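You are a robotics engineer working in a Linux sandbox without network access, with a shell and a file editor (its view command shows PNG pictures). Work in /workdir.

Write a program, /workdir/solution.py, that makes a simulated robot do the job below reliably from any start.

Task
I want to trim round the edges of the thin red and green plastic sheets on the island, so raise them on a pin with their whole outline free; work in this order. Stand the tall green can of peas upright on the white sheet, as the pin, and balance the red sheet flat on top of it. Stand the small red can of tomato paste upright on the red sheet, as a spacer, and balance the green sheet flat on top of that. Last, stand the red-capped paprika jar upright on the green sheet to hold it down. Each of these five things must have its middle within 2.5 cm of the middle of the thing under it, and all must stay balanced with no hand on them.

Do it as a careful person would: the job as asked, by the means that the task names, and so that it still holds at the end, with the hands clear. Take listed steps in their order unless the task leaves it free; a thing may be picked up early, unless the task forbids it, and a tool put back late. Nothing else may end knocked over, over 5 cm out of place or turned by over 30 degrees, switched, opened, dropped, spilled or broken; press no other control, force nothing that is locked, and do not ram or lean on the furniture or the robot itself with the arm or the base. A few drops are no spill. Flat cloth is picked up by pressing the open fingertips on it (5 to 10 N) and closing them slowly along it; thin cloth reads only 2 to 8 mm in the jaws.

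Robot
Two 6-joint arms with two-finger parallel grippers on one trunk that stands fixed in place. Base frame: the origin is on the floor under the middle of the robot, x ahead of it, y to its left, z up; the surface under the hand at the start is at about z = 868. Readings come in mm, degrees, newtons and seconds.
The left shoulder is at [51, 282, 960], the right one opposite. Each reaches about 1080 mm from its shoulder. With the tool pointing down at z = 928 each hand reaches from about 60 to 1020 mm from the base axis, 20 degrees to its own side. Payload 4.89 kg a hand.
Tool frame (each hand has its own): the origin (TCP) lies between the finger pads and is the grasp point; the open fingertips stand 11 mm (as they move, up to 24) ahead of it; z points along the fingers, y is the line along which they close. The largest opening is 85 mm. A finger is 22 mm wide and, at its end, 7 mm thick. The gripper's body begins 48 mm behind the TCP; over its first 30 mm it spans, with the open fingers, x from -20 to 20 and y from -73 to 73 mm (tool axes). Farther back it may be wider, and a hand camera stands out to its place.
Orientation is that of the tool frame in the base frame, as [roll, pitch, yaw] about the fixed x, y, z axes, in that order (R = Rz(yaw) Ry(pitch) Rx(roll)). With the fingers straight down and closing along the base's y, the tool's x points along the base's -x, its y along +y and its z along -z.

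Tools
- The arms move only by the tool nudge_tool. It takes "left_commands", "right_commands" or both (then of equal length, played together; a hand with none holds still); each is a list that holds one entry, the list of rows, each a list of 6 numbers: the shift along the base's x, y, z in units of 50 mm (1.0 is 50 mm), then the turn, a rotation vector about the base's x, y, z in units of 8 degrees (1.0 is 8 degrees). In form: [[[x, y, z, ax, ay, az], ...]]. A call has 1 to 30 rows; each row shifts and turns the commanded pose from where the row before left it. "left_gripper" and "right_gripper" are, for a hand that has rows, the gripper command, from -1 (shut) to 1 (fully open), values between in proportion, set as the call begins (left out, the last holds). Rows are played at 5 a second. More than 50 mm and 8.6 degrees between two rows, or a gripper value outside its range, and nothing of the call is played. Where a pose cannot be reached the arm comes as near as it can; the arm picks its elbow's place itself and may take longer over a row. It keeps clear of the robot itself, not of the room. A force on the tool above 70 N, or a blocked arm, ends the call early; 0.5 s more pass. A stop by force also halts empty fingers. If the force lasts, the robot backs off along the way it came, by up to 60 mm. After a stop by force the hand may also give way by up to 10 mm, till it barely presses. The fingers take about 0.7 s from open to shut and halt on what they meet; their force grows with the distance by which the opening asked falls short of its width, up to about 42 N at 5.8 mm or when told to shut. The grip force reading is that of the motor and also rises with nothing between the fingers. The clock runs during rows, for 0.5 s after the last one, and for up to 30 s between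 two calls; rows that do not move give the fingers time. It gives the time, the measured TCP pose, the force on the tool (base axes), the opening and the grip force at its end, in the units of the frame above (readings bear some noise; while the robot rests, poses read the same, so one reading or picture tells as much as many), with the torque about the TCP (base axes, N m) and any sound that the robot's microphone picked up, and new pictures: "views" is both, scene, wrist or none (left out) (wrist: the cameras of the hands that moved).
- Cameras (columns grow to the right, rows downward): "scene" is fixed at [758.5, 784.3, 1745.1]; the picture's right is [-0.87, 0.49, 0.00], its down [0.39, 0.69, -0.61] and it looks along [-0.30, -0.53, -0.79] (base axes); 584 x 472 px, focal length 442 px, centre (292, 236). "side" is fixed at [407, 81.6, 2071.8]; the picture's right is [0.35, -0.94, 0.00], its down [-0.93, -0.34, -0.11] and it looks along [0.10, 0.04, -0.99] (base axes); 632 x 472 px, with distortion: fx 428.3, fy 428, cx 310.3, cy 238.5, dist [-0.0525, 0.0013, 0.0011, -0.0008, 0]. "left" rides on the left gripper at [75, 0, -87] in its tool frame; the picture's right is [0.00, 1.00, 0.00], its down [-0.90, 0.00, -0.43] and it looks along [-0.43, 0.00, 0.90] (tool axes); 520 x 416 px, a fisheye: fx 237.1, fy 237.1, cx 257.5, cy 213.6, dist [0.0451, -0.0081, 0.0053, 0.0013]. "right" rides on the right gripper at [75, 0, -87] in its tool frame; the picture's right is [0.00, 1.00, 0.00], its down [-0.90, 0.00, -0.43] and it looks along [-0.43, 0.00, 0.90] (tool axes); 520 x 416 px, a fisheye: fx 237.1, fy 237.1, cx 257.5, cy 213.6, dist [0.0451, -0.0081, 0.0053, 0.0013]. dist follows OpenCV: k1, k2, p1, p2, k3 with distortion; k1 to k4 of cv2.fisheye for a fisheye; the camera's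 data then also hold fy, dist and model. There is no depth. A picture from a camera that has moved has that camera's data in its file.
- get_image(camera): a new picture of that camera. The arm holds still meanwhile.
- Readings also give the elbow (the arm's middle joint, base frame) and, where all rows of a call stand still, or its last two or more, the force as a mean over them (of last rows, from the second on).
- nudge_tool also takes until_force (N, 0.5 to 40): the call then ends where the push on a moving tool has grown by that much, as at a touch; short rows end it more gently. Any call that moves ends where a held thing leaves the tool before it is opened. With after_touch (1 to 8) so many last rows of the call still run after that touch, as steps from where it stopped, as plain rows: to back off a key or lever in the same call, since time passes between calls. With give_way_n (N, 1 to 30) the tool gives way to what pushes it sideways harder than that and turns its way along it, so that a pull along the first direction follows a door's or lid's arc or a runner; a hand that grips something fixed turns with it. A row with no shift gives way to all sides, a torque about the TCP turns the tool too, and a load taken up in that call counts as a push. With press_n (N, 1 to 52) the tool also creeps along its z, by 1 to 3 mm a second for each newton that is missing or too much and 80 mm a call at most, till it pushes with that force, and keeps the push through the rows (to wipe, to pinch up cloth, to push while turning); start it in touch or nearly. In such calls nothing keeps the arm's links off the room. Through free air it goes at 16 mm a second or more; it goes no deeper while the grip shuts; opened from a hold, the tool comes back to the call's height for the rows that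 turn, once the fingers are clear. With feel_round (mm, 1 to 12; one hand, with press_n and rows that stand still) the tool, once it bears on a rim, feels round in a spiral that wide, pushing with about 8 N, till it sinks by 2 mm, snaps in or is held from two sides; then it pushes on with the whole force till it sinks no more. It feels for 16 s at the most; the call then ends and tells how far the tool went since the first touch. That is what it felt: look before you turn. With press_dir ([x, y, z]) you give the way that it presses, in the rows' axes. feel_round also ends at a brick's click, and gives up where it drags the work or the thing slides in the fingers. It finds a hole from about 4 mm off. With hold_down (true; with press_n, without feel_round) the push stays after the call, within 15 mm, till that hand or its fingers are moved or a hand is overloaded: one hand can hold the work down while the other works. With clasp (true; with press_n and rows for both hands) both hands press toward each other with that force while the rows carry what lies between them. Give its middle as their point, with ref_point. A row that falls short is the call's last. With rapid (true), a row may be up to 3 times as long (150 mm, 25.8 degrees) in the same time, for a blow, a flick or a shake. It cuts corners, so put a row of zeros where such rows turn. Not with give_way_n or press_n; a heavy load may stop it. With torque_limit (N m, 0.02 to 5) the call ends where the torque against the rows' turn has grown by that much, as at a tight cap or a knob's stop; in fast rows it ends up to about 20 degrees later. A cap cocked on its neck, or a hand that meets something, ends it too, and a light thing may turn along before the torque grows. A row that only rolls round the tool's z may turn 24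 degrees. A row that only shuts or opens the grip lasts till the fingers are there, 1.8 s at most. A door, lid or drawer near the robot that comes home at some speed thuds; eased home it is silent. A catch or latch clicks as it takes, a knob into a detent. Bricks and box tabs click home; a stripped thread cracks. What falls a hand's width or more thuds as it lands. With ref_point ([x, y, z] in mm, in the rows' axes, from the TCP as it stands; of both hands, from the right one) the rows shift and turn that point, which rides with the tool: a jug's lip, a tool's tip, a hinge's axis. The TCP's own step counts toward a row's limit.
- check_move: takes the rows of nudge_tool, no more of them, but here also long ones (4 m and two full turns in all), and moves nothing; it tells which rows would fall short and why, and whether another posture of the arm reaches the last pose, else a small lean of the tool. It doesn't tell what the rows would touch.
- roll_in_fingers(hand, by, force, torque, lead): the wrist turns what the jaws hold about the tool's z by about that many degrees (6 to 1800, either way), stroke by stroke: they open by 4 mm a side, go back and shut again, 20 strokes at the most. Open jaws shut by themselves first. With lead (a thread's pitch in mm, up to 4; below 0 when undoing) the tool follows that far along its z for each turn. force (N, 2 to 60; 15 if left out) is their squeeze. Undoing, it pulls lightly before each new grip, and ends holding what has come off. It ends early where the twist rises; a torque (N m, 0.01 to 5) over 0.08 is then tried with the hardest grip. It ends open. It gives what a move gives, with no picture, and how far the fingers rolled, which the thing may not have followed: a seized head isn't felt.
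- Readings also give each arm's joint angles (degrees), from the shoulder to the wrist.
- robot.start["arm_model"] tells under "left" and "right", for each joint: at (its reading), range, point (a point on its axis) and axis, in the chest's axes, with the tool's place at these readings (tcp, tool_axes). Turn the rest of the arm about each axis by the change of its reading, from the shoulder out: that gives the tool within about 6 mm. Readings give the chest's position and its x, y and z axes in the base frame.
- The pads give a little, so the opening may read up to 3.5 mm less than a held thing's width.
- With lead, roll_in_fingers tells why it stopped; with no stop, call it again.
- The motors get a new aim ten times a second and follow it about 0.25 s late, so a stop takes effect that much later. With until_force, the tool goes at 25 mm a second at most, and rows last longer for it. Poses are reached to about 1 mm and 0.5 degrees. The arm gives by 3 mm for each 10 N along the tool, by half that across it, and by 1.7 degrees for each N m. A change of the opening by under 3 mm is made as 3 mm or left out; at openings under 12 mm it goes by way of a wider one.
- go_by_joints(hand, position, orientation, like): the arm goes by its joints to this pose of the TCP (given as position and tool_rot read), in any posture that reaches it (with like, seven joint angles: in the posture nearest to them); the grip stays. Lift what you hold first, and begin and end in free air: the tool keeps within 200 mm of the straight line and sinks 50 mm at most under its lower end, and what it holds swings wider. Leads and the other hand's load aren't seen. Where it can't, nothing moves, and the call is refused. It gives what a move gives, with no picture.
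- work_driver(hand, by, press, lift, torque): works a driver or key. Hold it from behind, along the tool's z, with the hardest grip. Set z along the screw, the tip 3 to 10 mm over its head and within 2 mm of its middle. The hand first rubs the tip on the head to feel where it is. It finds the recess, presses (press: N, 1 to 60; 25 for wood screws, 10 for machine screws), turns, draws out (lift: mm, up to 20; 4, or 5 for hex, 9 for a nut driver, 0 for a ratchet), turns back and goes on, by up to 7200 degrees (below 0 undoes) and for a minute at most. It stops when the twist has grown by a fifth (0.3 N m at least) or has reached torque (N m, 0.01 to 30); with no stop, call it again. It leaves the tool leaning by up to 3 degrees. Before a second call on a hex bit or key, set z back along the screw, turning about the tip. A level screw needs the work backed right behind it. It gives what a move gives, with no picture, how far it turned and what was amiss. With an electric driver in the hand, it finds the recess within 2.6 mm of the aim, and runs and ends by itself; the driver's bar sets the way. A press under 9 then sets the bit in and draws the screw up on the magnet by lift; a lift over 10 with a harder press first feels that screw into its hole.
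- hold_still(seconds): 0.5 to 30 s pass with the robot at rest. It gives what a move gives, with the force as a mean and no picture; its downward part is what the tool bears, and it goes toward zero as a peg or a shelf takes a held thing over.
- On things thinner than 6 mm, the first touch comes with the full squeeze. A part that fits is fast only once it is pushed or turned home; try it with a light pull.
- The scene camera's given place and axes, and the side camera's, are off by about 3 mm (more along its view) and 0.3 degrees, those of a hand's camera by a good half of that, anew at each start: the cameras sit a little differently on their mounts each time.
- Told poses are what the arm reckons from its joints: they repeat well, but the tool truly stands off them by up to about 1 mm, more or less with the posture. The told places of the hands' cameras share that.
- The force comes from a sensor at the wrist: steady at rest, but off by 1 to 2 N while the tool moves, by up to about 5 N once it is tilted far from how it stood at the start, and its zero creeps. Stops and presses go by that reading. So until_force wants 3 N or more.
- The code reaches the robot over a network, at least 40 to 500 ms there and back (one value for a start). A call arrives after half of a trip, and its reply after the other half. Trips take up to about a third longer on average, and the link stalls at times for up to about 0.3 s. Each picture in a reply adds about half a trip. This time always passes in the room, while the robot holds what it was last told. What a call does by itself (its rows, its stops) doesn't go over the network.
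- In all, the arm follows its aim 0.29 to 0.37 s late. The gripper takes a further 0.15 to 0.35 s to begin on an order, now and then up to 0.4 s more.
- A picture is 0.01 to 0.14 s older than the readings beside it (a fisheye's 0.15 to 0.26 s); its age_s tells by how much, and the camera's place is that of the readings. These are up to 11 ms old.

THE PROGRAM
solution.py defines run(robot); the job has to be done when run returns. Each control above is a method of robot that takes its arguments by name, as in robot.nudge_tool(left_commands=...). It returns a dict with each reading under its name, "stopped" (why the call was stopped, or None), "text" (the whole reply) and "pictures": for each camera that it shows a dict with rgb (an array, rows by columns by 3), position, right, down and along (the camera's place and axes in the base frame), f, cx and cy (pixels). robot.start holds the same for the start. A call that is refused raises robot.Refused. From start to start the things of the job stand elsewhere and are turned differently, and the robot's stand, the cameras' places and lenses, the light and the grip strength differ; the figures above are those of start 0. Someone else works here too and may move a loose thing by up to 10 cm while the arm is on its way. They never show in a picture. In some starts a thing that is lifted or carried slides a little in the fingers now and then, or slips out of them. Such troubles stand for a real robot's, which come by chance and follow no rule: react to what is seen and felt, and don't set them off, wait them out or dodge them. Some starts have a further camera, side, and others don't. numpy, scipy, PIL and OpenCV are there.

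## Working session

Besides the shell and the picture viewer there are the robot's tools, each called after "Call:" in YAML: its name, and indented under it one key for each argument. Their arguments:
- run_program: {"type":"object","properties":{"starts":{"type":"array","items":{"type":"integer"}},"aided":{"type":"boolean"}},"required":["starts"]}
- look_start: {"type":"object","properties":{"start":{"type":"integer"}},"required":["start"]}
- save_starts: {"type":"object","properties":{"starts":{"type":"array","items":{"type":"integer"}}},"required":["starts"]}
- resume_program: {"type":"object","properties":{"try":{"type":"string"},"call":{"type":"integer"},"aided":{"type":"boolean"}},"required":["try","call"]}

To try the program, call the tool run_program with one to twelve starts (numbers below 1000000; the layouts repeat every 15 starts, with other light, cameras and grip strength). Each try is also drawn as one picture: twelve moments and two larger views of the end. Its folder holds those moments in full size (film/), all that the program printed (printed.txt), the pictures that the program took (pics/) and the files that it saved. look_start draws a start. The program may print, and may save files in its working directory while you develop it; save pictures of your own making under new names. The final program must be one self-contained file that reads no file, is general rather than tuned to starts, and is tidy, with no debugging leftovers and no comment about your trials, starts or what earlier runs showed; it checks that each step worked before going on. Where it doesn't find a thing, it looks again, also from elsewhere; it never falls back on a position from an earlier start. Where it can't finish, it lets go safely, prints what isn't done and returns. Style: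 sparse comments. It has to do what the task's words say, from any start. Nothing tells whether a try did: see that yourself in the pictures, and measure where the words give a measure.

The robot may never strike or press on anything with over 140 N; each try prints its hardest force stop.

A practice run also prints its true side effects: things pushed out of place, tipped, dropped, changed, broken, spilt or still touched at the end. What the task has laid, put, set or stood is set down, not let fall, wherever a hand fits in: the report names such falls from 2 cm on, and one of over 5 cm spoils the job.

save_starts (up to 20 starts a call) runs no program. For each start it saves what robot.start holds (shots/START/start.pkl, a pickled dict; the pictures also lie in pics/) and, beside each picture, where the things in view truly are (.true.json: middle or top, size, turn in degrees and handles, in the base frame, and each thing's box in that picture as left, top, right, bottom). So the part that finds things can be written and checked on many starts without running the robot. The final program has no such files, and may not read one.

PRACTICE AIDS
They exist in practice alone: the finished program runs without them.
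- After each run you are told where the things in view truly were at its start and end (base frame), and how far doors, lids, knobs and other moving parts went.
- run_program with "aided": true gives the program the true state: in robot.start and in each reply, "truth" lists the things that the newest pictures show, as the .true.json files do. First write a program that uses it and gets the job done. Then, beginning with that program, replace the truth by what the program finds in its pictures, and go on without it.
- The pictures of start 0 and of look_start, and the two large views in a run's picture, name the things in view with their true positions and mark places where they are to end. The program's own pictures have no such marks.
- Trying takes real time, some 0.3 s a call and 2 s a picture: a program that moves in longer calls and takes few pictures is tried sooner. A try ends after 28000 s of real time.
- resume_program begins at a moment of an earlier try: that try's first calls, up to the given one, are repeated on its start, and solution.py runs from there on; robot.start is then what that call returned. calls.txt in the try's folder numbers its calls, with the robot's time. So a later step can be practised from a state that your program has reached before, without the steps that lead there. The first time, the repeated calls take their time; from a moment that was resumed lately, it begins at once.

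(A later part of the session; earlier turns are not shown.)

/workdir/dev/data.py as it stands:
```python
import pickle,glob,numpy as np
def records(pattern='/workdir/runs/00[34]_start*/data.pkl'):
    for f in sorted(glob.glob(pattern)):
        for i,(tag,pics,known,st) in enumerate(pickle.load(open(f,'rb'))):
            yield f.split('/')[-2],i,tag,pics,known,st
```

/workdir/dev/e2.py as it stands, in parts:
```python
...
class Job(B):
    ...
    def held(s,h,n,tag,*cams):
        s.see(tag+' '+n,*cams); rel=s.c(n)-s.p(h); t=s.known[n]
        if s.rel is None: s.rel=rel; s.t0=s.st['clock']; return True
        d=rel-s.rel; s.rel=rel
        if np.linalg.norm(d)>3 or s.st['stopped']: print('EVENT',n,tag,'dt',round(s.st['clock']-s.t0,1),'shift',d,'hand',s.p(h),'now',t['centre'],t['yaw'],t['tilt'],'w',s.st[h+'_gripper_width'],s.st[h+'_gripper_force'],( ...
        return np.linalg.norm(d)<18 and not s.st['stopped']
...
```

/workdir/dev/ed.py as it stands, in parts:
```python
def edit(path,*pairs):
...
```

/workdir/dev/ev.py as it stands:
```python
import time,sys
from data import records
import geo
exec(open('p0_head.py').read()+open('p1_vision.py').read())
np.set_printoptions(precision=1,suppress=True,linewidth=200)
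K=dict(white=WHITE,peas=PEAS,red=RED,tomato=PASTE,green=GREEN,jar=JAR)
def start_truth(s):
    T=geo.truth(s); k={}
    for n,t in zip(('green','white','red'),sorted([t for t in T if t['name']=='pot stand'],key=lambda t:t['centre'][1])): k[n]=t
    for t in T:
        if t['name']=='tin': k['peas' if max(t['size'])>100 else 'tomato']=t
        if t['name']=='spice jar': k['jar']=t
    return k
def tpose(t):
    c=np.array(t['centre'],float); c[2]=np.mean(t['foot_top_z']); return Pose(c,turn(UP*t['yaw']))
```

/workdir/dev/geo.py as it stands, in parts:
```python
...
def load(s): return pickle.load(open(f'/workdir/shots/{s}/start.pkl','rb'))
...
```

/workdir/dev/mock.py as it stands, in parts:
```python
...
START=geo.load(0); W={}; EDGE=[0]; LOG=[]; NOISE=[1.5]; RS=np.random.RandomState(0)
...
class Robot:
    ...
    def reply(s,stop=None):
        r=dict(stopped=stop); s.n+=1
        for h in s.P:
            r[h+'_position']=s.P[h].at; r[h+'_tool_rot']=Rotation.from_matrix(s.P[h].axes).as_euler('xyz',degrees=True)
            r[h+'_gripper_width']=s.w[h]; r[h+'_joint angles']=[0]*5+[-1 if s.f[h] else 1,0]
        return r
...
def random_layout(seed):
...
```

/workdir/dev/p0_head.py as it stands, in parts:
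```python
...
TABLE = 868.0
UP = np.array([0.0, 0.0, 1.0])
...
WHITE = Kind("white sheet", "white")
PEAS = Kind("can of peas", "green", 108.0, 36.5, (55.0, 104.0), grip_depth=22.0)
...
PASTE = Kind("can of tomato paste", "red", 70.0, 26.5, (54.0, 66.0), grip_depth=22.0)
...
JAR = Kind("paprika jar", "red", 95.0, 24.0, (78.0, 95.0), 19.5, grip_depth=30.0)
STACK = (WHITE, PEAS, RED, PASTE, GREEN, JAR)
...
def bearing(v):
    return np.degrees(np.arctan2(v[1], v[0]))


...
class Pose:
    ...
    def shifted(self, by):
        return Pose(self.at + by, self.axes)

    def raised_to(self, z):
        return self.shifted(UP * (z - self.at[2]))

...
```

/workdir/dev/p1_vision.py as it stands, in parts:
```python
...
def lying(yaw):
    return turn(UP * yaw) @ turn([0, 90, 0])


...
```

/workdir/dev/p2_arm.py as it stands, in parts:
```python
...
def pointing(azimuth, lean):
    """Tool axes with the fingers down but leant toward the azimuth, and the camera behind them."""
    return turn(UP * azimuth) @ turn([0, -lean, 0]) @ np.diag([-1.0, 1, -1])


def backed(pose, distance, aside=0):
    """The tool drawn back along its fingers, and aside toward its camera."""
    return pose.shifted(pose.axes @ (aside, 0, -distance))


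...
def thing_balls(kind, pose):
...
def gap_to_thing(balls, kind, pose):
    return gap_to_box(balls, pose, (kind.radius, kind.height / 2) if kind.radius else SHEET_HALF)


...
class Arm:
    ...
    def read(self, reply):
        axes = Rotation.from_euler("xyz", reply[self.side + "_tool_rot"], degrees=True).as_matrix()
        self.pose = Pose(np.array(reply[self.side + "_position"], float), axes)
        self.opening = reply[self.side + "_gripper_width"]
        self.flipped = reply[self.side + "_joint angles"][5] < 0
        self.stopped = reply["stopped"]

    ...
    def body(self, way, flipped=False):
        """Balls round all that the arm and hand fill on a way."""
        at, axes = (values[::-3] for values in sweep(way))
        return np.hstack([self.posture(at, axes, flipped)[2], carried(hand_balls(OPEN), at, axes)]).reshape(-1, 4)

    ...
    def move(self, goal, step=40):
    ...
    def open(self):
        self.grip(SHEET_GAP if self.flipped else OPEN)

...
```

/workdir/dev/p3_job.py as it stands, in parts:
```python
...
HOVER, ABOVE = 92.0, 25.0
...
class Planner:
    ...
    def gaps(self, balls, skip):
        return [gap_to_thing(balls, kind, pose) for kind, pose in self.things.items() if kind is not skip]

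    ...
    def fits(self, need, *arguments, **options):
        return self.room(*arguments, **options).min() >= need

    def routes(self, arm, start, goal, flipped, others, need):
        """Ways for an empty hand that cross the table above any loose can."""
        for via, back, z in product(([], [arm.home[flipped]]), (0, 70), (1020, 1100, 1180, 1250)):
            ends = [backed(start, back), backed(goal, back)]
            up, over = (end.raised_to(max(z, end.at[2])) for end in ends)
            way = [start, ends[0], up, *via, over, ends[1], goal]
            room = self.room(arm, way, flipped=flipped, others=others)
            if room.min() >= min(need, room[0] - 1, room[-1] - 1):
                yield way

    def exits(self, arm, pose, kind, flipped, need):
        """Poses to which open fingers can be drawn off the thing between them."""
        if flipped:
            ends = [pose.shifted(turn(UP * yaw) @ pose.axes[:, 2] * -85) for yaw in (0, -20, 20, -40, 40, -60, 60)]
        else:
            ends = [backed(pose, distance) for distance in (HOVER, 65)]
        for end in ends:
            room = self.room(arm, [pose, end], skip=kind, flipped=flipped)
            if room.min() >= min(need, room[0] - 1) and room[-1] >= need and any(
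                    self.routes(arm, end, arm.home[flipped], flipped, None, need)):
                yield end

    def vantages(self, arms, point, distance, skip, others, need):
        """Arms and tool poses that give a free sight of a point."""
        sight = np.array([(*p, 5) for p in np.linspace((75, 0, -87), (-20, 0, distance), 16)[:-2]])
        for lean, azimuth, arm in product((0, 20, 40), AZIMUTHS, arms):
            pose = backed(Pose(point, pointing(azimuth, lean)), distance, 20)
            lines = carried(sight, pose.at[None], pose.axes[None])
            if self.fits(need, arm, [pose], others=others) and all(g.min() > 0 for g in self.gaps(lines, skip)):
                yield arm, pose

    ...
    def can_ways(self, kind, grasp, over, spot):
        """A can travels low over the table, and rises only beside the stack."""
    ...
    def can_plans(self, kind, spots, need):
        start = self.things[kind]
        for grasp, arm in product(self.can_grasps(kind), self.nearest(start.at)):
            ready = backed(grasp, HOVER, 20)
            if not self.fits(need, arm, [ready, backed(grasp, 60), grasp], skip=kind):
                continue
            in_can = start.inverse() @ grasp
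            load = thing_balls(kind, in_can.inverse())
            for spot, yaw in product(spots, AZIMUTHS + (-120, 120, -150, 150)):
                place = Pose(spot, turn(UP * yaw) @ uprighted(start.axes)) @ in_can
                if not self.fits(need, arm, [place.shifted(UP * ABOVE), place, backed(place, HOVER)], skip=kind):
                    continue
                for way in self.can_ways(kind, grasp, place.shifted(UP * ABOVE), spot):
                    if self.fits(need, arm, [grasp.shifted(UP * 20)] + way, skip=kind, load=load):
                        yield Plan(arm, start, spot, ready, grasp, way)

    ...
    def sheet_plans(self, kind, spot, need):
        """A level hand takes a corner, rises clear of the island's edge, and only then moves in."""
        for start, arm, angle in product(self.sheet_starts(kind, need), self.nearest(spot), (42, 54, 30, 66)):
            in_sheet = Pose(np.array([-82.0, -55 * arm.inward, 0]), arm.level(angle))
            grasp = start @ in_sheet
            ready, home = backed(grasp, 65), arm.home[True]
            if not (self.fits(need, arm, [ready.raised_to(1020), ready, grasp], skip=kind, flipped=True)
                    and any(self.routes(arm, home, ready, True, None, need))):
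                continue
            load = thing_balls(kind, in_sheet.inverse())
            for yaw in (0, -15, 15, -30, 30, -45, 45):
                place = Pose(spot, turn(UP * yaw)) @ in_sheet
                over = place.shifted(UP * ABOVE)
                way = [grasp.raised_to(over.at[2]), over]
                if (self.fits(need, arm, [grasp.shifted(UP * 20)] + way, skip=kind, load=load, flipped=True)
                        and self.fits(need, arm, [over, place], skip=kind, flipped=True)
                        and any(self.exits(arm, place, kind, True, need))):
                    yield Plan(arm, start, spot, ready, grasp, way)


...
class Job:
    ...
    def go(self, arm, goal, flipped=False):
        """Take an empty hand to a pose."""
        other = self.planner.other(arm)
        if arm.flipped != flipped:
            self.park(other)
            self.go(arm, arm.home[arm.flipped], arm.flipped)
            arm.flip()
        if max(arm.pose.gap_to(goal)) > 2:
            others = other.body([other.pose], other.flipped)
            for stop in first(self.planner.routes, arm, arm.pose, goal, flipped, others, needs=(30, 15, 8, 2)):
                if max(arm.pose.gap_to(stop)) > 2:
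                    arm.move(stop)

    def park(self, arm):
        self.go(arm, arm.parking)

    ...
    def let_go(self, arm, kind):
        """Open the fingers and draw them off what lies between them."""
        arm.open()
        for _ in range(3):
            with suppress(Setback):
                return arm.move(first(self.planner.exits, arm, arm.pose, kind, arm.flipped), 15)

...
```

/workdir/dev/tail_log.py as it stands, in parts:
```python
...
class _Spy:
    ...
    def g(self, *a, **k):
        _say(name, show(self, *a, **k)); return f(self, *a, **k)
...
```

```bash
cd /workdir/dev && cat p1_vision.py; cat mock.py; cat tail_topple.py; cat tail_log.py; cat build.sh; cat ed.py
```

```text
# ---------------------------------------------------------------- seeing

BEHIND = -9999.0


def project(camera, points):
    """Pixel columns and rows of base-frame points."""
    axes = np.array([camera["right"], camera["down"], camera["along"]])
    x, y, z = np.moveaxis((points - np.asarray(camera["position"])) @ axes.T, -1, 0)
    k = camera.get("dist")
    if camera.get("model") == "fisheye":
        r = np.hypot(x, y) + 1e-9
        t = np.arctan2(r, z)
        t2 = t * t
        scale = t * (1 + t2 * (k[0] + t2 * (k[1] + t2 * (k[2] + t2 * k[3])))) / r
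        u, v, seen = x * scale, y * scale, t < 1.08
    else:
        u, v = x / np.maximum(z, 1.0), y / np.maximum(z, 1.0)
        r2 = u * u + v * v
        seen = (z > 1) & (r2 < 2)
        if k is not None:
            gain = 1 + r2 * (k[0] + r2 * (k[1] + r2 * k[4]))
            u, v = (u * gain + 2 * k[2] * u * v + k[3] * (r2 + 2 * u * u),
                    v * gain + 2 * k[3] * u * v + k[2] * (r2 + 2 * v * v))
    column = np.where(seen, camera["cx"] + camera["f"] * u, BEHIND)
    row = np.where(seen, camera["cy"] + camera.get("fy", camera["f"]) * v, BEHIND)
    return column.astype(np.float32), row.astype(np.float32)


def sample(camera, image, points):
    """Image values at a 2-D array of points; NaN where they are out of view."""
    return cv2.remap(image, *project(camera, points), cv2.INTER_LINEAR, borderValue=(np.nan,) * 4)


def grid(xs, ys, z):
    return np.stack(np.meshgrid(xs, ys, [z], indexing="ij"), -1)[:, :, 0]


def worktop_colour(camera):
    points = grid(np.arange(520.0, 950, 20), np.arange(-700.0, 700, 20), TABLE)
    rgb = sample(camera, camera["rgb"].astype(np.float32), points).reshape(-1, 3)
    rgb = rgb[np.isfinite(rgb[:, 0])]
    rgb = rgb[(rgb.min(1) > 60) & (rgb.min(1) > 0.6 * rgb.max(1))]
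    return np.median(rgb, 0) if len(rgb) > 30 else np.array([185.0, 170.0, 146.0])


class View:
    """A picture, balanced on the worktop's beige, with a map for each colour sought."""

    def __init__(self, camera, cast):
        self.camera = camera
        self.eye = np.asarray(camera["position"], float)
        gain = np.array([1.09, 1.0, 0.86]) * cast[1] / cast / worktop_colour(camera)[1]
        self.rgb = cv2.GaussianBlur(camera["rgb"].astype(np.float32), (0, 0), 0.7) * gain.astype(np.float32)
        r, g, b = cv2.split(self.rgb)
        neutral = np.clip(np.minimum(b / (r + 0.02) - 0.8, 1.4 - b / (r + 0.02)) / 0.15, 0, 1)
        neutral *= np.clip(2 - 15 * np.abs(g / (r + b + 0.02) - 0.495), 0, 1)
        maps = {"red": (r - g - np.maximum(g - b, 0)) / (r + 0.06) / 0.35,
                "green": (g - np.maximum(r, b)) / (g + 0.06) / 0.25,
                "white": neutral * np.clip((b - 0.55) / 0.45, 0, 1.3)}
        self.layers = {name: np.dstack([self.rgb, np.maximum(m, 0)]) for name, m in maps.items()}

    def without(self, colour, clouds):
        """The same view, with the colour blanked out where these clouds of points show."""
        keep = np.ones(self.rgb.shape[:2], np.float32)
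        for cloud in clouds:
            pixels = np.column_stack(project(self.camera, cloud))
            pixels = pixels[pixels[:, 0] != BEHIND]
            if len(pixels):
                cv2.fillConvexPoly(keep, cv2.convexHull(pixels.astype(np.int32)), 0)
        view = copy(self)
        view.layers = {colour: np.dstack([self.rgb, self.layers[colour][..., 3] * cv2.erode(keep, np.ones((9, 9)))])}
        return view

    def amount(self, colour, points):
        return np.clip(np.nan_to_num(sample(self.camera, self.layers[colour], points)[..., 3]), 0, 1)

    def edge(self, colour, points, along, outward, blur):
        """Strength of any edge at the points, and of one that has the colour inside."""
        ray = points - self.eye
        across = unit(np.cross(along, ray))
        across *= np.sign((across * outward).sum(-1, keepdims=True))
        across *= blur * np.linalg.norm(ray, axis=-1, keepdims=True) / self.camera["f"]
        inner = sample(self.camera, self.layers[colour], points - across)
        outer = sample(self.camera, self.layers[colour], points + across)
        step = np.nan_to_num(inner - outer)
        level = np.nan_to_num(inner + outer)[..., :3].mean(-1) + 0.5
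        plain = np.tanh(7 * np.linalg.norm(step[..., :3], axis=-1) / level)
        return plain, np.tanh(2 * step[..., 3]) * (0.4 + 0.6 * plain)


def sheet_score(kind, view, at, axes, blur):
    """How well each of many poses of a sheet agrees with a view, up to 1."""
    long, short = np.linspace(-100, 100, 14), np.linspace(-60, 60, 9)
    rim = np.array([(x, s * 70, 3, 0, s, 0) for s in (-1, 1) for x in long]
                   + [(s * 110, y, 3, s, 0, 0) for s in (-1, 1) for y in short], float)
    face = np.array(list(product((-95, -50, 0, 50, 95), (-55, 0, 55), (3,))), float)
    to_base = axes.transpose(0, 2, 1)
    points, outward = at[:, None] + rim[:, :3] @ to_base, rim[:, 3:] @ to_base
    normal = axes[:, None, :, 2]
    if kind is not WHITE:
        points = points - 6 * normal * (((view.eye - points) * outward).sum(-1, keepdims=True) > 0)
    plain, coloured = view.edge(kind.colour, points, np.cross(normal, outward), outward, blur)
    if kind is WHITE:
        coloured = 0.6 * coloured + 0.4 * plain * view.amount(kind.colour, points - 8 * outward)
    filled = view.amount(kind.colour, at[:, None] + face @ to_base).mean(1)
    return coloured.mean(1) * np.minimum(1, 0.3 + filled)


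def can_score(kind, view, at, axes, blur):
    """How well each of many poses of a can or jar agrees with a view, up to 1."""
    axis, sight = axes[:, None, :, 2], (view.eye - at)[:, None]
    rise = (sight * axis).sum(-1, keepdims=True)
    front = unit(sight - rise * axis)
    side = np.cross(axis, front)
    radius = kind.cap_radius or kind.radius
    half = np.arccos(np.minimum(radius / ((sight * front).sum(-1, keepdims=True) + 1e-6), 0.98))
    foot = at[:, None] - axis * kind.height / 2
    low, high = kind.band

    def spot(angle, z, r=radius):
        radial = np.cos(angle) * front + np.sin(angle) * side
        return foot + r * radial + z * axis, radial

    def arc(angle, z, outward=None):
        points, radial = spot(angle, z)
        outward = radial if outward is None else outward
        return [e.mean(1) for e in view.edge(kind.colour, points, np.cross(axis, radial), outward, blur)]

    def flanks(z0, z1):
        points, radial = spot(half * np.repeat([-1, 1], 3)[:, None], np.tile(np.linspace(z0, z1, 3), 2)[:, None])
        return [e.mean(1) for e in view.edge(kind.colour, points, axis, radial, blur)]

    def amount(angle, z, r=radius):
        return view.amount(kind.colour, spot(angle, z, r)[0]).mean(1)

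    near = half * np.linspace(-0.8, 0.8, 9)[:, None]
    far = half + (2 * np.pi - 2 * half) * np.linspace(0.03, 0.97, 14)[:, None]
    around = np.arange(6)[:, None] * np.pi / 3
    elevation = ((rise - kind.height / 2) / np.linalg.norm(sight, axis=-1, keepdims=True))[:, 0, 0]
    lid = amount(around, kind.height, 0.6 * radius)
    band = amount(near, high - 0.3 * (high - low))
    if kind.cap_radius:
        # At a low angle the top of the cap glares, and only its side shows red.
        steep = np.clip((elevation - 0.3) / 0.25, 0, 1)
        rim, brim = arc(far, kind.height), arc(near, high, axis)
        aslant = np.where(elevation > 0, 0.5 * rim[0] + 0.5 * brim[0], brim[1])
        top = steep * (0.3 * rim[0] + 0.7 * rim[1]) + (1 - steep) * aslant
        edges = (0.5 * top + 0.15 * flanks(low + 2, high - 2)[1] + 0.15 * flanks(15, 55)[1]
                 + 0.1 * arc(near, low, -axis)[0] + 0.1 * arc(near, 4, -axis)[0])
        return edges * (steep * lid + (1 - steep) * band) * band
    rim = arc(far, np.where(rise > 0, kind.height, 0))[0]
    edges = (0.28 * rim + 0.22 * arc(near, high, axis)[1] + 0.22 * arc(near, low, -axis)[1]
             + 0.08 * flanks(low + 3, high - 3)[1] + 0.1 * flanks(12, low - 6)[0] + 0.1 * arc(near, 4, -axis)[0])
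    label = amount(near, 0.55 * low)
    return edges * np.minimum(1, 0.15 + 1.5 * band) * (1 - lid * (elevation > 0)) * (1 - 0.6 * label)


def score(kind, views, at, axes, blur):
    """Agreement of poses with several views: the best one counts most."""
    one = can_score if kind.radius else sheet_score
    each = np.maximum([one(kind, view, at, axes, blur) for view in views], 0)
    return 0.6 * each.max(0) + 0.4 * each.mean(0)


def freedom(x=0, y=0, z=0, roll=0, pitch=0, yaw=0, axes=np.eye(3)):
    """Rows of shift and turn by which a pose is uncertain, along and about the axes."""
    rows = np.diag([x, y, z, roll, pitch, yaw]) @ np.kron(np.eye(2), axes.T)
    return rows[rows.any(1)]


def fit(kind, views, guess, free):
    """The pose near the guess that agrees best with the views, and its score."""
    random = np.random.default_rng(0)
    mean, spread = np.zeros(len(free)), np.eye(len(free))
    count = 50 * len(free)
    for blur in np.geomspace(5, 1.5, 8 + len(free)):
        draws = mean + random.standard_normal((count, len(free))) @ np.linalg.cholesky(spread).T
        draws[0] = mean
        moves = draws @ free
        at, axes = guess.at + moves[:, :3], turn(moves[:, 3:]) @ guess.axes
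        scores = score(kind, views, at, axes, blur)
        best = np.argsort(0.003 * (draws ** 2).sum(1) - scores)[:count // 8]
        mean = draws[best].mean(0)
        spread = 0.2 * spread + np.cov(draws[best].T).reshape(spread.shape) + 1e-5 * np.eye(len(free))
    return Pose(at[best[0]], axes[best[0]]), scores[best[0]]


def lying(yaw):
    return turn(UP * yaw) @ turn([0, 90, 0])


def search(kind, views, floor, toppled=False, area=AREA):
    """The best pose anywhere in the area of a thing that rests at the height of the floor."""
    if not kind.radius:
        pitch, lift, turns = 9, 3, [turn(UP * yaw) for yaw in range(0, 180, 6)]
    elif toppled:
        pitch, lift, turns = 6, kind.radius, [lying(yaw) for yaw in range(0, 360, 15)]
    else:
        pitch, lift, turns = 3, kind.height / 2, [np.eye(3)]
    places = grid(np.arange(*area[0], pitch), np.arange(*area[1], pitch), floor + lift)
    tries = []
    for axes in turns:
        if kind.radius:
            middle = places + axes[:, 2] * (np.mean(kind.band) - kind.height / 2)
            sights = [view.eye - middle for view in views]
            fronts = [unit(s - (s @ axes[:, 2])[..., None] * axes[:, 2]) for s in sights]
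            radius = kind.cap_radius or kind.radius
            shown = [v.amount(kind.colour, middle + radius * f) for v, f in zip(views, fronts)]
        else:
            corners = [axes @ (x, y, 3) for x, y in product((-85, 85), (-45, 45))]
            shown = [np.mean([v.amount(kind.colour, places + c) for c in corners], 0) - 0.25 for v in views]
        at = places[np.max(shown, 0) > 0.35]
        for part in np.array_split(at, len(at) // 3000 + 1) if len(at) else []:
            scores = score(kind, views, part, np.broadcast_to(axes, (len(part), 3, 3)), 3.0)
            tries += [(scores[i], Pose(part[i], axes)) for i in np.argsort(-scores)[:200]]
    seeds = []
    for _, pose in sorted(tries, key=lambda t: -t[0]):
        if len(seeds) < 4 and all(np.linalg.norm(pose.at - s.at) > 20 or pose.gap_to(s)[1] > 90 for s in seeds):
            seeds.append(pose)
    free = freedom(x=pitch, y=pitch, yaw=7 * (len(turns) > 1))
    return max((fit(kind, views, seed, free) for seed in seeds), key=lambda t: t[1], default=(None, 0.0))



def island_edge(views):
    """The x of the island's near edge: the longest straight step in colour across the robot's front."""
    xs = np.arange(300.0, 620, 2)
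    points = grid(xs, np.arange(-500.0, 600, 5), TABLE)
    total = 0
    for view in views:
        flat = sample(view.camera, view.rgb, points)
        total += np.sqrt(np.linalg.norm(np.median(np.nan_to_num(flat[6:] - flat[:-6]), 1), axis=1))
    return xs[3 + np.argmax(total)]

import sys,time,io,contextlib
exec(open('ev.py').read()+open('p2_arm.py').read()+open('p3_job.py').read())
START=geo.load(0); W={}; EDGE=[0]; LOG=[]; NOISE=[1.5]; RS=np.random.RandomState(0)
class View:
    def __init__(s,*a): pass
    def without(s,*a): return s
worktop_colour=lambda c:None
island_edge=lambda v:EDGE[0]
def noisy(p): return p.shifted(np.r_[RS.normal(0,NOISE[0]/2,2),0])
def search(kind,views,floor,toppled=False,area=AREA):
    p=W[kind]; low=p.at[2]-(kind.radius if p.tilt>45 else kind.height/2)
    ok=(p.tilt>45)==toppled and abs(low-floor)<10 and all(area[i][0]<p.at[i]<area[i][1] for i in(0,1))
    return (noisy(p),0.8) if ok else (None,0.)
def fit(kind,views,guess,free):
    p=W[kind]
    if np.linalg.norm(p.at-guess.at)>30: return guess,0.05
    if kind.radius: return noisy(Pose(p.at,guess.axes)),0.8
    return noisy(p if p.axes[:,0]@guess.axes[:,0]>0 else Pose(p.at,p.axes*(-1,-1,1))),0.8
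class Robot:
    class Refused(Exception): pass
    def __init__(s):
        s.start=dict(START); s.P={h:Pose(np.array(START[h+'_position']),pointing(0,0)) for h in('left','right')}
        s.w=dict(left=85.,right=85.); s.f=dict(left=False,right=False); s.held={}; s.n=0; s.rows=0
    def reply(s,stop=None):
        r=dict(stopped=stop); s.n+=1
        for h in s.P:
            r[h+'_position']=s.P[h].at; r[h+'_tool_rot']=Rotation.from_matrix(s.P[h].axes).as_euler('xyz',degrees=True)
            r[h+'_gripper_width']=s.w[h]; r[h+'_joint angles']=[0]*5+[-1 if s.f[h] else 1,0]
        return r
    def hold_still(s,seconds): return s.reply()
    def get_image(s,camera): return dict(pictures={camera:None})
    def go_by_joints(s,hand,position,orientation,like):
        s.P[hand]=Pose(np.array(position),Rotation.from_euler('xyz',orientation,degrees=True).as_matrix()); s.f[hand]=like[5]<0; return s.reply()
    def nudge_tool(s,until_force=None,press_n=None,**k):
        h='left' if 'left_commands' in k else 'right'; rows=np.array(k[h+'_commands'][0],float); g=k.get(h+'_gripper')
        assert 1<=len(rows)<=30 and np.linalg.norm(rows[:,:3],axis=1).max()<=1 and np.linalg.norm(rows[:,3:],axis=1).max()<=1.07
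        if g is not None:
            assert -1<=g<=1
            s.w[h]=(g+1)*42.5
            if h in s.held and g>-1:
                kind=s.held.pop(h)[0]; LOG.append(f'put {kind.name[-8:]} {h[0]} lean {180-s.P[h].tilt:.0f}')
            if g==-1:
                for kind,p in W.items():
                    if gap_to_thing(np.r_[s.P[h].at,0],kind,p)<0: s.held[h]=(kind,s.P[h].inverse()@p); s.w[h]=2*kind.radius or 6
        drag=[(kind,s.P[h].inverse()@p) for kind,p in W.items() if not kind.radius and gap_to_thing(np.r_[s.P[h].at,0],kind,p)<15] if press_n else []
        if drag: LOG.append('drag')
        for r in rows:
            s.rows+=1; s.P[h]=Pose(s.P[h].at+50*r[:3],turn(8*r[3:])@s.P[h].axes)
            for kind,rel in drag+([s.held[h]] if h in s.held else []): W[kind]=s.P[h]@rel
            if until_force and r[2]<0:
                if h in s.held:
                    kind=s.held[h][0]; p=W[kind]; foot=np.r_[p.at-UP*kind.height/2,0]
                    if foot[2]<=TABLE or any(gap_to_thing(foot,o,q)<=0 for o,q in W.items() if o is not kind): return s.reply('touch')
                elif s.P[h].at[2]<885 and not s.f[h]: return s.reply('touch')
        return s.reply()
def layout(s):
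    k=start_truth(s); return {K[n]:tpose(k[n]) for n in K},[500,450,400,450,400,400,450,450,500,450,500,450,450,400,500][s]
def random_layout(seed):
    r=np.random.RandomState(seed)
    while True:
        e=r.choice([400,450,500]); w={}
        def put(kind,x,y,yaw=0): w[kind]=Pose(np.array([x,y,TABLE+kind.height/2]),turn(UP*yaw))
        y=r.uniform(-210,175); put(WHITE,e+r.uniform(90,185),y,r.uniform(-180,180) if r.rand()<.6 else r.uniform(-5,5))
        put(RED,e+r.uniform(75,185),r.uniform(120,445)); put(GREEN,e+r.uniform(75,185),r.uniform(-435,-50))
        put(PEAS,e+r.uniform(50,285),r.uniform(40,390)); put(PASTE,e+r.uniform(42,290),r.uniform(310,670)); put(JAR,e+r.uniform(48,385),r.uniform(-645,-210))
        if all(gap_to_thing(thing_balls(a,w[a]),b,w[b]).min()>16 for a in w for b in w if a is not b): return w,e
def trial(w,e):
    W.clear(); W.update(w); EDGE[0]=e; LOG.clear(); r=Robot(); t=time.time(); out=io.StringIO()
    with contextlib.redirect_stdout(out): run(r)
    ok=all(np.linalg.norm(W[b].at+UP*(b.height+k.height)/2-W[k].at)<12 for b,k in zip(STACK,STACK[1:]))
    return ok,f'{time.time()-t:.1f}s calls {r.n} rows {r.rows} '+', '.join(LOG)+' | '+' '.join(sorted(set(out.getvalue().splitlines())))[:260]
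if __name__=='__main__':
    bad=0
    for s in eval(sys.argv[2]):
        w,e=(layout if sys.argv[1]=='real' else random_layout)(s); ok,msg=trial(dict(w),e); bad+=not ok
        if not ok or len(sys.argv)>3: print(s,'OK' if ok else 'FAIL',msg,'' if ok else (e,[(k.name[-9:],*map(int,p.at[:2])) for k,p in w.items()]))
    print('bad',bad)


# dev: lay the cans down first, then do the job
_job_run = _run
_shots = []
def _prelude(robot):
    seed = int(abs(robot.start["left_position"][0] * 10 + robot.start["pictures"]["scene"]["position"][0] * 10)); rs = np.random.RandomState(seed)
    job = Job(robot); pl = job.planner
    for kind in (JAR, PASTE, PEAS):
        job.find(kind); up = job.things[kind]
        for spot in pl.free_spots(kind)[:10] * 4:
            h = rs.uniform(0, 360); L = Pose(np.array([*spot[:2], TABLE + kind.radius]), lying(h))
            if any(g.min() < 20 for g in pl.gaps(thing_balls(kind, L), kind)): continue
            job.things[kind] = L; plan = next(pl.can_plans(kind, [up.at], 8), None); job.things[kind] = up
            if plan and abs(180 - plan.grasp.tilt - 45) < 12: break
        else:
            print("not laid", kind.name); continue
        a = plan.arm; place = plan.way[-1].shifted(-UP * ABOVE)
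        job.park(pl.other(a)); job.go(a, backed(place, HOVER))
        try:
            job.confirm(kind, job.look(a), 6); a.feel(place, 5, 6); a.grip(0)
            for p in plan.way[::-1]: a.move(p, 25)
            a.move(plan.grasp.shifted(UP * 20), 15); job.lower(a, plan.grasp); job.things[kind] = L
            print("laid", kind.name, L.at, int(h))
        except Setback as e: print("prelude", str(e)[:50])
        job.let_go(a, kind)
    for a in job.arms: job.park(a)
    st = dict(robot.start); st.update(robot.hold_still(seconds=2)); st["pictures"] = {n: robot.get_image(camera=n)["pictures"][n] for n in job.casts}
    robot.start = st; _say("PRELUDE DONE")
def _run(robot):
    get = robot._r.get_image
    def get_image(camera):
        o = get(camera=camera); _state['calls'] += 1
        T = [t for t in o.get("truth") or [] if t["name"] in ("tin", "spice jar", "pot stand")]
        _shots.append((_state["calls"], camera, o["pictures"][camera], T)); return o
    robot.get_image = get_image
    first_pictures = robot.start["pictures"]
    try:
        _prelude(robot); _job_run(robot)
    finally: _pickle.dump((first_pictures, _shots), open("shots.pkl", "wb"))


# dev logging
import time as _time, pickle as _pickle, traceback as _tb
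np.set_printoptions(precision=1, suppress=True, linewidth=200)
_log = open("log.txt", "w"); _state = dict(clock=0, pics=0, calls=0); _run = run
def _say(*a): print(f"[{_state['calls']} t{_state['clock']:.0f}]", *a, file=_log, flush=True)
class _Spy:
    def __init__(s, r): s._r = r; s.start = r.start; s.Refused = r.Refused
    def __getattr__(s, name):
        def call(**k):
            out = getattr(s._r, name)(**k); _state['calls'] += 1
            _state['clock'] = out.get('clock', _state['clock'])
            if out.get('stopped') and name != 'get_image':
                h = 'left' if 'left_commands' in k or k.get('hand') == 'left' else 'right'
                _say('   stop', h, out[h + '_position'], out[h + '_ft_force'], out[h + '_gripper_width'], out['stopped'][:75])
            return out
        return call
def _wrap(cls, name, show):
    f = getattr(cls, name)
    def g(self, *a, **k):
        _say(name, show(self, *a, **k)); return f(self, *a, **k)
    setattr(cls, name, g)
_fit, _search = fit, search
def fit(kind, views, guess, free):
    p, q = _fit(kind, views, guess, free)
    if not _state.get('in'): _say('   fit', kind.name, p.at, 'd', p.at - guess.at, f'yaw {bearing(p.axes[:, 0]):.0f} tilt {p.tilt:.0f} q {q:.2f}')
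    return p, q
def search(kind, views, floor, toppled=False, area=AREA):
    _state['in'] = 1; p, q = _search(kind, views, floor, toppled, area); _state['in'] = 0
    _say('   search', kind.name, len(views), 'lying' if toppled else int(floor), p and p.at, p and f'{bearing(p.axes[:, 2 if toppled else 0]):.0f}', f'q {q:.2f}'); return p, q
_wrap(Job, 'transfer', lambda s, kind, base, plan, w: f"{kind.name} {plan.arm.side} lean {180 - plan.grasp.tilt:.0f} edge {s.planner.edge} way {[list(map(int, p.at)) for p in plan.way]}")
_wrap(Job, 'drag', lambda s, kind, goal: f"{kind.name} {goal.at}")
_wrap(Job, 'put_back', lambda s, arm, kind, trail: f"{kind.name} {arm.opening}")
_wrap(Job, 'review', lambda s: s.built)
_init = Setback.__init__
def _sb(self, *a): _say('SETBACK', str(a[0])[:90]); _init(self, *a)
Setback.__init__ = _sb
def run(robot):
    _run(_Spy(robot)); print('clock', _state['clock'], 'calls', _state['calls'])
#!/bin/bash
# build.sh [dev tail files...]
cd /workdir/dev; cat p0_head.py p1_vision.py p2_arm.py p3_job.py "$@" > ../solution.py; python3 -m py_compile ../solution.py; wc -l ../solution.py
def edit(path,*pairs):
    s=open('/workdir/dev/'+path).read()
    for old,new in zip(pairs[::2],pairs[1::2]):
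        if isinstance(old,tuple):
            i=s.index(old[0]); s=s[:i]+new+s[s.index(old[1],i):]
        else:
            assert s.count(old)==1,(s.count(old),old); s=s.replace(old,new)
    open('/workdir/dev/'+path,'w').write(s)
```

```bash
cd /workdir && ls runs | tail -8; grep -n -m1 -B22 -A6 "no safe way" runs/009_start5/log.txt | cut -c1-210; tail -5 runs/009_start5/calls.txt | cut -c1-200
```

```text
006_start2
006_start4
006_start7
007_start13
008_start0
009_start0
009_start13
009_start5
1-[0 t0]    search white sheet 4 868 [ 557.4 -118.7  871. ] 160 q 0.90
2-[0 t0]    search red sheet 4 868 [508.4 131.  871. ] 180 q 0.93
3-[0 t0]    search green sheet 4 868 [ 556.5 -370.9  871. ] -0 q 0.83
4-[0 t0]    search can of peas 4 868 [680.2 235.8 922. ] 0 q 0.67
5-[0 t0]    search paprika jar 4 868 [ 491.5 -633.   915.5] 0 q 0.84
6-[0 t0]    search can of tomato paste 4 868 [447.3 396.3 903. ] 0 q 0.48
7-[0 t0]    search can of tomato paste 4 lying [481.6 221.4 894.5] 103 q 0.42
8-[4 t13]    search paprika jar 1 868 [ 492.5 -638.5  915.5] 0 q 0.86
9-[7 t16]    search paprika jar 1 868 [ 492.7 -638.5  915.5] 0 q 0.86
10-[11 t21]    fit paprika jar [ 492.5 -642.   915.5] d [-0.2 -3.5  0. ] yaw 0 tilt 0 q 0.82
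11-[19 t40]    stop right [510.1, -547.1, 900.4] [1.2, -0.3, 0.4] 47.2 stopped in row 11 (right hand): the force on the tool changed by as much as
12-[27 t53]    search can of tomato paste 1 868 [442.7 390.2 903. ] 0 q 0.71
13-[32 t57]    search can of tomato paste 1 868 [442.9 390.4 903. ] 0 q 0.71
14-[38 t68]    fit can of tomato paste [446.9 387.7 903. ] d [ 4.  -2.7  0. ] yaw 0 tilt 0 q 0.79
15-[46 t86]    stop right [485.0, 399.1, 900.3] [-1.6, -0.2, -2.5] 52.7 stopped in row 12 (right hand): the force on the tool changed by as much as
16:[47 t88] SETBACK no safe way was found
17-[47 t88] SETBACK no safe way was found
18-[47 t88] SETBACK no safe way was found
19-[47 t88] SETBACK no safe way was found
20-[47 t88] SETBACK no safe way was found
21-[47 t88] SETBACK no safe way was found
22-[47 t88] SETBACK no safe way was found
43 80.4 s nudge_tool
44 81.9 s nudge_tool
45 82.8 s nudge_tool
46 85.9 s nudge_tool
47 88.0 s nudge_tool
```

```bash
cd /workdir/dev && python3 - <<'E'
from ed import edit
edit('mock.py',"def trial(w,e):",'''def toppled_layout(seed):
    w,e=random_layout(seed); r=np.random.RandomState(seed+999); kind=(PEAS,PASTE,JAR)[seed%3]
    while True:
        t=r.rand(); at=w[kind].at*(1-t)+w[WHITE].at*t+r.normal(0,60,3); at[2]=TABLE+kind.radius
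        p=Pose(at,lying(r.uniform(0,360))) if seed%4 else Pose(np.r_[at[:2],TABLE+kind.height/2],np.eye(3))
        if at[0]>e+40 and np.linalg.norm((at-w[WHITE].at)[:2])>60+kind.height/2 and all(gap_to_thing(thing_balls(kind,p),b,w[b]).min()>3 for b in w if b is not kind and (b.radius or STACK.index(b)>STACK.index(kind)) ): break
    DROP.clear(); DROP[kind]=p
    return w,e
def trial(w,e):''',
"START=geo.load(0);","DROP={}; START=geo.load(0);",
"            for kind,rel in drag+",'''            if h in s.held and s.held[h][0] in DROP and W[s.held[h][0]].at[2]>TABLE+s.held[h][0].height/2+50:
                kind=s.held.pop(h)[0]; W[kind]=DROP.pop(kind); s.w[h]=0; LOG.append(f'DROP {W[kind].at.astype(int)} {W[kind].tilt:.0f}/{bearing(W[kind].axes[:,2]):.0f}'); return s.reply('left the tool')
            for kind,rel in drag+''',
"(layout if sys.argv[1]=='real' else random_layout)(s)","dict(real=layout,rand=random_layout,top=toppled_layout)[sys.argv[1]](s)",
"""if __name__=='__main__':
    bad=0
    for s in eval(sys.argv[2]):
""","""def one(s):
    for s in [s]:
""",
"ok,msg=trial(dict(w),e); bad+=not ok","ok,msg=trial(dict(w),e)",
"""    print('bad',bad)""","""    return not ok
if __name__=='__main__':
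    import multiprocessing as mp
    with mp.Pool(int(os.environ.get('NP',4))) as P: print('bad',sum(P.map(one,list(eval(sys.argv[2])),1)))""",
"import sys,time,io,contextlib","import sys,time,io,contextlib,os\nos.environ['OMP_NUM_THREADS']=os.environ['OPENBLAS_NUM_THREADS']='1'")
E
nproc; sed -i 's/for k,p in w.items()\]))$/for k,p in w.items() if k is WHITE]),flush=True)/' mock.py; time timeout 560 python3 mock.py top "range(40)" | cut -c1-330
```

```text
2
7 FAIL 2.5s calls 111 rows 508 put  of peas l lean 0, drag, put ed sheet r lean 90, DROP [597 -14 894] 90/-100 | Not done: the can of tomato paste is not on the red sheet. Not done: the green sheet is not on the can of tomato paste. Not done: the paprika jar is not on the green sheet. Setback: left the tool Setback: no safe way 
18 FAIL 7.7s calls 58 rows 280 DROP [655 251 904] 90/-175 | Not done: the can of peas is not on the white sheet. Not done: the can of tomato paste is not on the red sheet. Not done: the green sheet is not on the can of tomato paste. Not done: the paprika jar is not on the green sheet. Not done: the red sheet is not on  (np.int64
19 FAIL 7.5s calls 122 rows 615 put  of peas l lean 0, drag, put ed sheet r lean 90, DROP [519 379 894] 90/-163 | Not done: the can of tomato paste is not on the red sheet. Not done: the green sheet is not on the can of tomato paste. Not done: the paprika jar is not on the green sheet. Setback: left the tool Setback: no safe way
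22 FAIL 2.3s calls 126 rows 765 put  of peas r lean 0, drag, put ed sheet r lean 90, DROP [796  76 894] 90/-16 | Not done: the can of tomato paste is not on the red sheet. Not done: the green sheet is not on the can of tomato paste. Not done: the paprika jar is not on the green sheet. Setback: left the tool Setback: no safe way 
29 FAIL 3.3s calls 179 rows 830 put  of peas l lean 0, drag, put ed sheet r lean 90, put to paste l lean 0, drag, put en sheet l lean 90, DROP [ 543 -172  892] 90/83 | Not done: the paprika jar is not on the green sheet. Setback: left the tool Setback: no safe way was found (np.int64(400), [('ite sheet', 516, -62)])
30 FAIL 7.0s calls 69 rows 411 DROP [628 208 904] 90/159 | Not done: the can of peas is not on the white sheet. Not done: the can of tomato paste is not on the red sheet. Not done: the green sheet is not on the can of tomato paste. Not done: the paprika jar is not on the green sheet. Not done: the red sheet is not on  (np.int64(
8 FAIL 103.3s calls 183 rows 915 put  of peas l lean 0, drag, put ed sheet r lean 90, put to paste l lean 0, drag, put en sheet l lean 90, DROP [ 665 -207  915] 0/0 | Not done: the paprika jar is not on the green sheet. Setback: left the tool Setback: no safe way was found (np.int64(400), [('ite sheet', 570, -122)])
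bad 7
real	1m47.635s
user	2m33.818s
sys	0m2.298s
```

```bash
cd /workdir/dev && cat > dbg.py <<'E'
import sys
src=open('mock.py').read().split("if __name__")[0]; exec(src)
_first=first; seen=[]
def first(options,*a,**k):
    try: return _first(options,*a,**k)
    except Setback:
        name=getattr(options,'__name__','?')
        if name not in seen: seen.append(name); print('   FAILED',name,[ (x.at.astype(int).tolist(),Rotation.from_matrix(x.axes).as_euler('xyz',degrees=True).astype(int).tolist()) if isinstance(x,Pose) else getattr(x,'side',None) or getattr(x,'name',None) for x in a],file=sys.stderr)
        raise
SETBACKS_PER_STEP=2
for s in eval(sys.argv[2]):
    seen.clear(); w,e=dict(real=layout,rand=random_layout,top=toppled_layout)[sys.argv[1]](s); ok,msg=trial(dict(w),e)
    print(s,ok,e,[(k.name[-9:],*map(int,p.at[:2]),int(bearing(p.axes[:,0]))) for k,p in W.items()],file=sys.stderr)
E
python3 dbg.py top "[7,18,19,22,29,30]" 2>&1 | cut -c1-260
```

```text
   FAILED can_plans ['can of tomato paste', None]
7 False 450 [('ite sheet', 551, -123, -1), ('red sheet', 549, -120, -14), ('een sheet', 574, -349, 0), ('n of peas', 549, -122, 0), ('ato paste', 597, -14, -100), ('prika jar', 577, -503, 0)]
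   FAILED routes ['right', ([320, -280, 1329], [180, 0, 180]), ([572, 245, 989], [180, -44, 4]), None, None]
18 False 400 [('ite sheet', 499, 54, 0), ('red sheet', 498, 439, 0), ('een sheet', 486, -167, 0), ('n of peas', 655, 251, -175), ('ato paste', 665, 496, 0), ('prika jar', 573, -570, 0)]
   FAILED routes ['right', ([320, -280, 1330], [180, 0, 180]), ([459, 361, 979], [180, -45, 16]), None, None]
19 False 400 [('ite sheet', 548, -104, -4), ('red sheet', 547, -105, 0), ('een sheet', 523, -276, 0), ('n of peas', 548, -105, 0), ('ato paste', 519, 379, -163), ('prika jar', 697, -644, 0)]
   FAILED can_plans ['can of tomato paste', None]
22 False 500 [('ite sheet', 680, -172, -14), ('red sheet', 679, -173, 0), ('een sheet', 655, -385, 0), ('n of peas', 680, -173, 0), ('ato paste', 796, 76, -16), ('prika jar', 872, -574, 0)]
   FAILED can_plans ['paprika jar', None]
29 False 400 [('ite sheet', 516, -62, -2), ('red sheet', 518, -65, -15), ('een sheet', 519, -65, 0), ('n of peas', 515, -64, 0), ('ato paste', 518, -65, 0), ('prika jar', 543, -172, 82)]
   FAILED routes ['right', ([320, -280, 1329], [-180, 0, -180]), ([551, 238, 989], [180, -45, -20]), None, None]
30 False 400 [('ite sheet', 544, -66, 3), ('red sheet', 492, 127, 0), ('een sheet', 561, -333, 0), ('n of peas', 628, 208, 159), ('ato paste', 642, 487, 0), ('prika jar', 732, -486, 0)]
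```

```bash
cd /workdir/dev && python3 - <<'E'
from ed import edit
edit('p3_job.py',
('    def routes(self','    def exits('),'''    def routes(self, arm, start, goal, flipped, others, need):
        """Ways for an empty hand that cross the table above any loose can, turning either way round."""
        for azimuth, back, z in product((None,) if flipped else (None, 90, -90), (0, 70), (1020, 1100, 1180, 1250)):
            ends = [backed(start, back), backed(goal, back)]
            up, over = (end.raised_to(max(z, end.at[2])) for end in ends)
            via = [Pose((up.at + over.at) / 2, pointing(azimuth, 0))] if azimuth else []
            way = [start, ends[0], up, *via, over, ends[1], goal]
            room = self.room(arm, way, flipped=flipped, others=others)
            if room.min() >= min(need, room[0] - 1, room[-1] - 1):
                yield way

    def journeys(self, arm, goal, need):
        """Routes from where a hand is: direct, or else by way of its home."""
        other, home = self.other(arm), arm.home[arm.flipped]
        setting = arm.flipped, other.body([other.pose], other.flipped), need
        yield from self.routes(arm, arm.pose, goal, *setting)
        for back, forth in zip(self.routes(arm, arm.pose, home, *setting), self.routes(arm, home, goal, *setting)):
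            yield back + forth

''',
"""            if room.min() >= min(need, room[0] - 1) and room[-1] >= need and any(
                    self.routes(arm, end, arm.home[flipped], flipped, None, need)):
                yield end
""","""            if room.min() >= min(need, room[0] - 1) and room[-1] >= need and self.leads_home(arm, end, flipped, need):
                yield end
""",
"    def exits(",'''    def leads_home(self, arm, pose, flipped, need):
        return any(self.routes(arm, pose, arm.home[flipped], flipped, None, need))

    def exits(''',
"""            if not self.fits(need, arm, [ready, backed(grasp, 60), grasp], skip=kind):
                continue
""","""            if not (self.fits(need, arm, [ready, backed(grasp, 60), grasp], skip=kind)
                    and self.leads_home(arm, ready, False, need)):
                continue
""",
"""                if not self.fits(need, arm, [place.shifted(UP * ABOVE), place, backed(place, HOVER)], skip=kind):
                    continue
                for way in self.can_ways(kind, grasp, place.shifted(UP * ABOVE), spot):
""","""                over = place.shifted(UP * ABOVE)
                if not (self.fits(need, arm, [over, place], skip=kind) and any(self.exits(arm, place, kind, False, need))):
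                    continue
                for way in self.can_ways(kind, grasp, over, spot):
""",
"""            ready, home = backed(grasp, 65), arm.home[True]
""","""            ready = backed(grasp, 65)
""",
"and any(self.routes(arm, home, ready, True, None, need))):","and self.leads_home(arm, ready, True, need)):",
"""        other = self.planner.other(arm)
        if arm.flipped != flipped:
            self.park(other)
""","""        if arm.flipped != flipped:
            self.park(self.planner.other(arm))
""",
"""            others = other.body([other.pose], other.flipped)
            for stop in first(self.planner.routes, arm, arm.pose, goal, flipped, others, needs=(30, 15, 8, 2)):
""","""            for stop in first(self.planner.journeys, arm, goal, needs=(30, 15, 8, 2)):
""",
"""            if self.fits(need, arm, [pose], others=others) and all(g.min() > 0 for g in self.gaps(lines, skip)):
""","""            if (self.fits(need, arm, [pose], others=others) and all(gap.min() > 0 for gap in self.gaps(lines, skip))
                    and self.leads_home(arm, pose, False, need)):
""")
edit('mock.py',">60+kind.height/2 and",">(150 if kind is not PEAS else 0) and")
E
(time timeout 570 python3 mock.py top "range(90)" | sed 's/Not done: [^.]*\. //g; s/put [a-z ]* [lr] lean [0-9]*, //g; s/drag, //g'| cut -c1-230) 2>&1
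```

```text
22 FAIL 2.5s calls 126 rows 766 DROP [796  76 894] 90/-16 | Setback: left the tool Setback: no safe way was found (np.int64(500), [('ite sheet', 680, -172)])
29 FAIL 3.5s calls 179 rows 801 DROP [ 607 -218  892] 90/153 | Setback: left the tool Setback: no safe way was found (np.int64(400), [('ite sheet', 516, -62)])
47 FAIL 2.5s calls 170 rows 829 DROP [ 806 -245  892] 90/17 | Setback: left the tool Setback: no safe way was found (np.int64(450), [('ite sheet', 614, -52)])
bad 3

real	1m3.514s
user	1m52.816s
sys	0m1.006s
```

```bash
cd /workdir/dev && python3 - <<'E'
from ed import edit
edit('p3_job.py',"arm.move(first(self.planner.exits, arm, arm.pose, kind, arm.flipped), 15)","arm.move(first(self.planner.exits, arm, arm.pose, kind, arm.flipped, needs=(15, 8, 2, -8)), 15)",
"needs=(30, 15, 8, 2)):","needs=(30, 15, 8, 2, -8)):")
E
cat ev.py; cat t1.py; python3 - <<'E'
import pickle
f,sh=pickle.load(open('/workdir/runs/009_start0/shots.pkl','rb'))
print(len(sh)); print([(c,n) for c,n,_,_ in sh]); print(sh[12][3][:2])
E
ls /workdir/shots | wc -l
```

```text
import time,sys
from data import records
import geo
exec(open('p0_head.py').read()+open('p1_vision.py').read())
np.set_printoptions(precision=1,suppress=True,linewidth=200)
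K=dict(white=WHITE,peas=PEAS,red=RED,tomato=PASTE,green=GREEN,jar=JAR)
def start_truth(s):
    T=geo.truth(s); k={}
    for n,t in zip(('green','white','red'),sorted([t for t in T if t['name']=='pot stand'],key=lambda t:t['centre'][1])): k[n]=t
    for t in T:
        if t['name']=='tin': k['peas' if max(t['size'])>100 else 'tomato']=t
        if t['name']=='spice jar': k['jar']=t
    return k
def tpose(t):
    c=np.array(t['centre'],float); c[2]=np.mean(t['foot_top_z']); return Pose(c,turn(UP*t['yaw']))
exec(open('ev.py').read())
cams=sys.argv[1].split(',')
for s in eval(sys.argv[2]):
    d=geo.load(s); k=start_truth(s); V=[View(p,worktop_colour(p)) for c,p in d['pictures'].items() if c in cams]
    line=f'{s:3d}'; t0=time.time()
    for n,kind in K.items():
        pose,sc=search(kind,V,TABLE)
        e=np.linalg.norm(pose.at[:2]-k[n]['centre'][:2]) if pose else 999
        line+=f' | {n} {sc:.2f} {e:5.1f}'+('!!' if e>12 else '  ')
    print(line,f'{time.time()-t0:.1f}s')
76
[(4, 'right'), (7, 'right'), (11, 'right'), (27, 'left'), (32, 'left'), (37, 'left'), (51, 'left'), (54, 'left'), (68, 'scene'), (69, 'right'), (70, 'left'), (71, 'side'), (74, 'right'), (78, 'left'), (81, 'left'), (85, 'left'), (89, 'left'), (93, 'left'), (96, 'left'), (99, 'left'), (106, 'left'), (109, 'left'), (111, 'left'), (115, 'left'), (119, 'left'), (122, 'left'), (125, 'left'), (133, 'right'), (137, 'left'), (140, 'left'), (144, 'left'), (153, 'left'), (161, 'left'), (162, 'scene'), (163, 'side'), (169, 'left'), (172, 'left'), (184, 'right'), (188, 'left'), (192, 'left'), (196, 'left'), (200, 'left'), (203, 'left'), (206, 'left'), (215, 'left'), (220, 'left'), (224, 'left'), (228, 'left'), (231, 'left'), (234, 'left'), (237, 'left'), (245, 'right'), (248, 'right'), (251, 'right'), (255, 'right'),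 (264, 'right'), (272, 'right'), (273, 'scene'), (274, 'side'), (280, 'right'), (283, 'right'), (294, 'right'), (297, 'right'), (301, 'right'), (305, 'right'), (309, 'right'), (312, 'right'), (315, 'right'), (323, 'right'), (326, 'right'), (330, 'right'), (334, 'right'), (337, 'right'), (340, 'right'), (343, 'right'), (350, 'right')]
[{'name': 'tin', 'centre': [604.0, 440.0, 905.0], 'size': [74.0, 72.0, 108.0], 'yaw': -114.0, 'tilt': 90, 'foot_top_z': [854.0, 956.0]}, {'name': 'pot stand', 'centre': [631.0, -4.0, 871.0], 'size': [220.0, 140.0, 6.0], 'yaw': 178.0, 'tilt': 0, 'foot_top_z': [868.0, 874.0]}]
15
```

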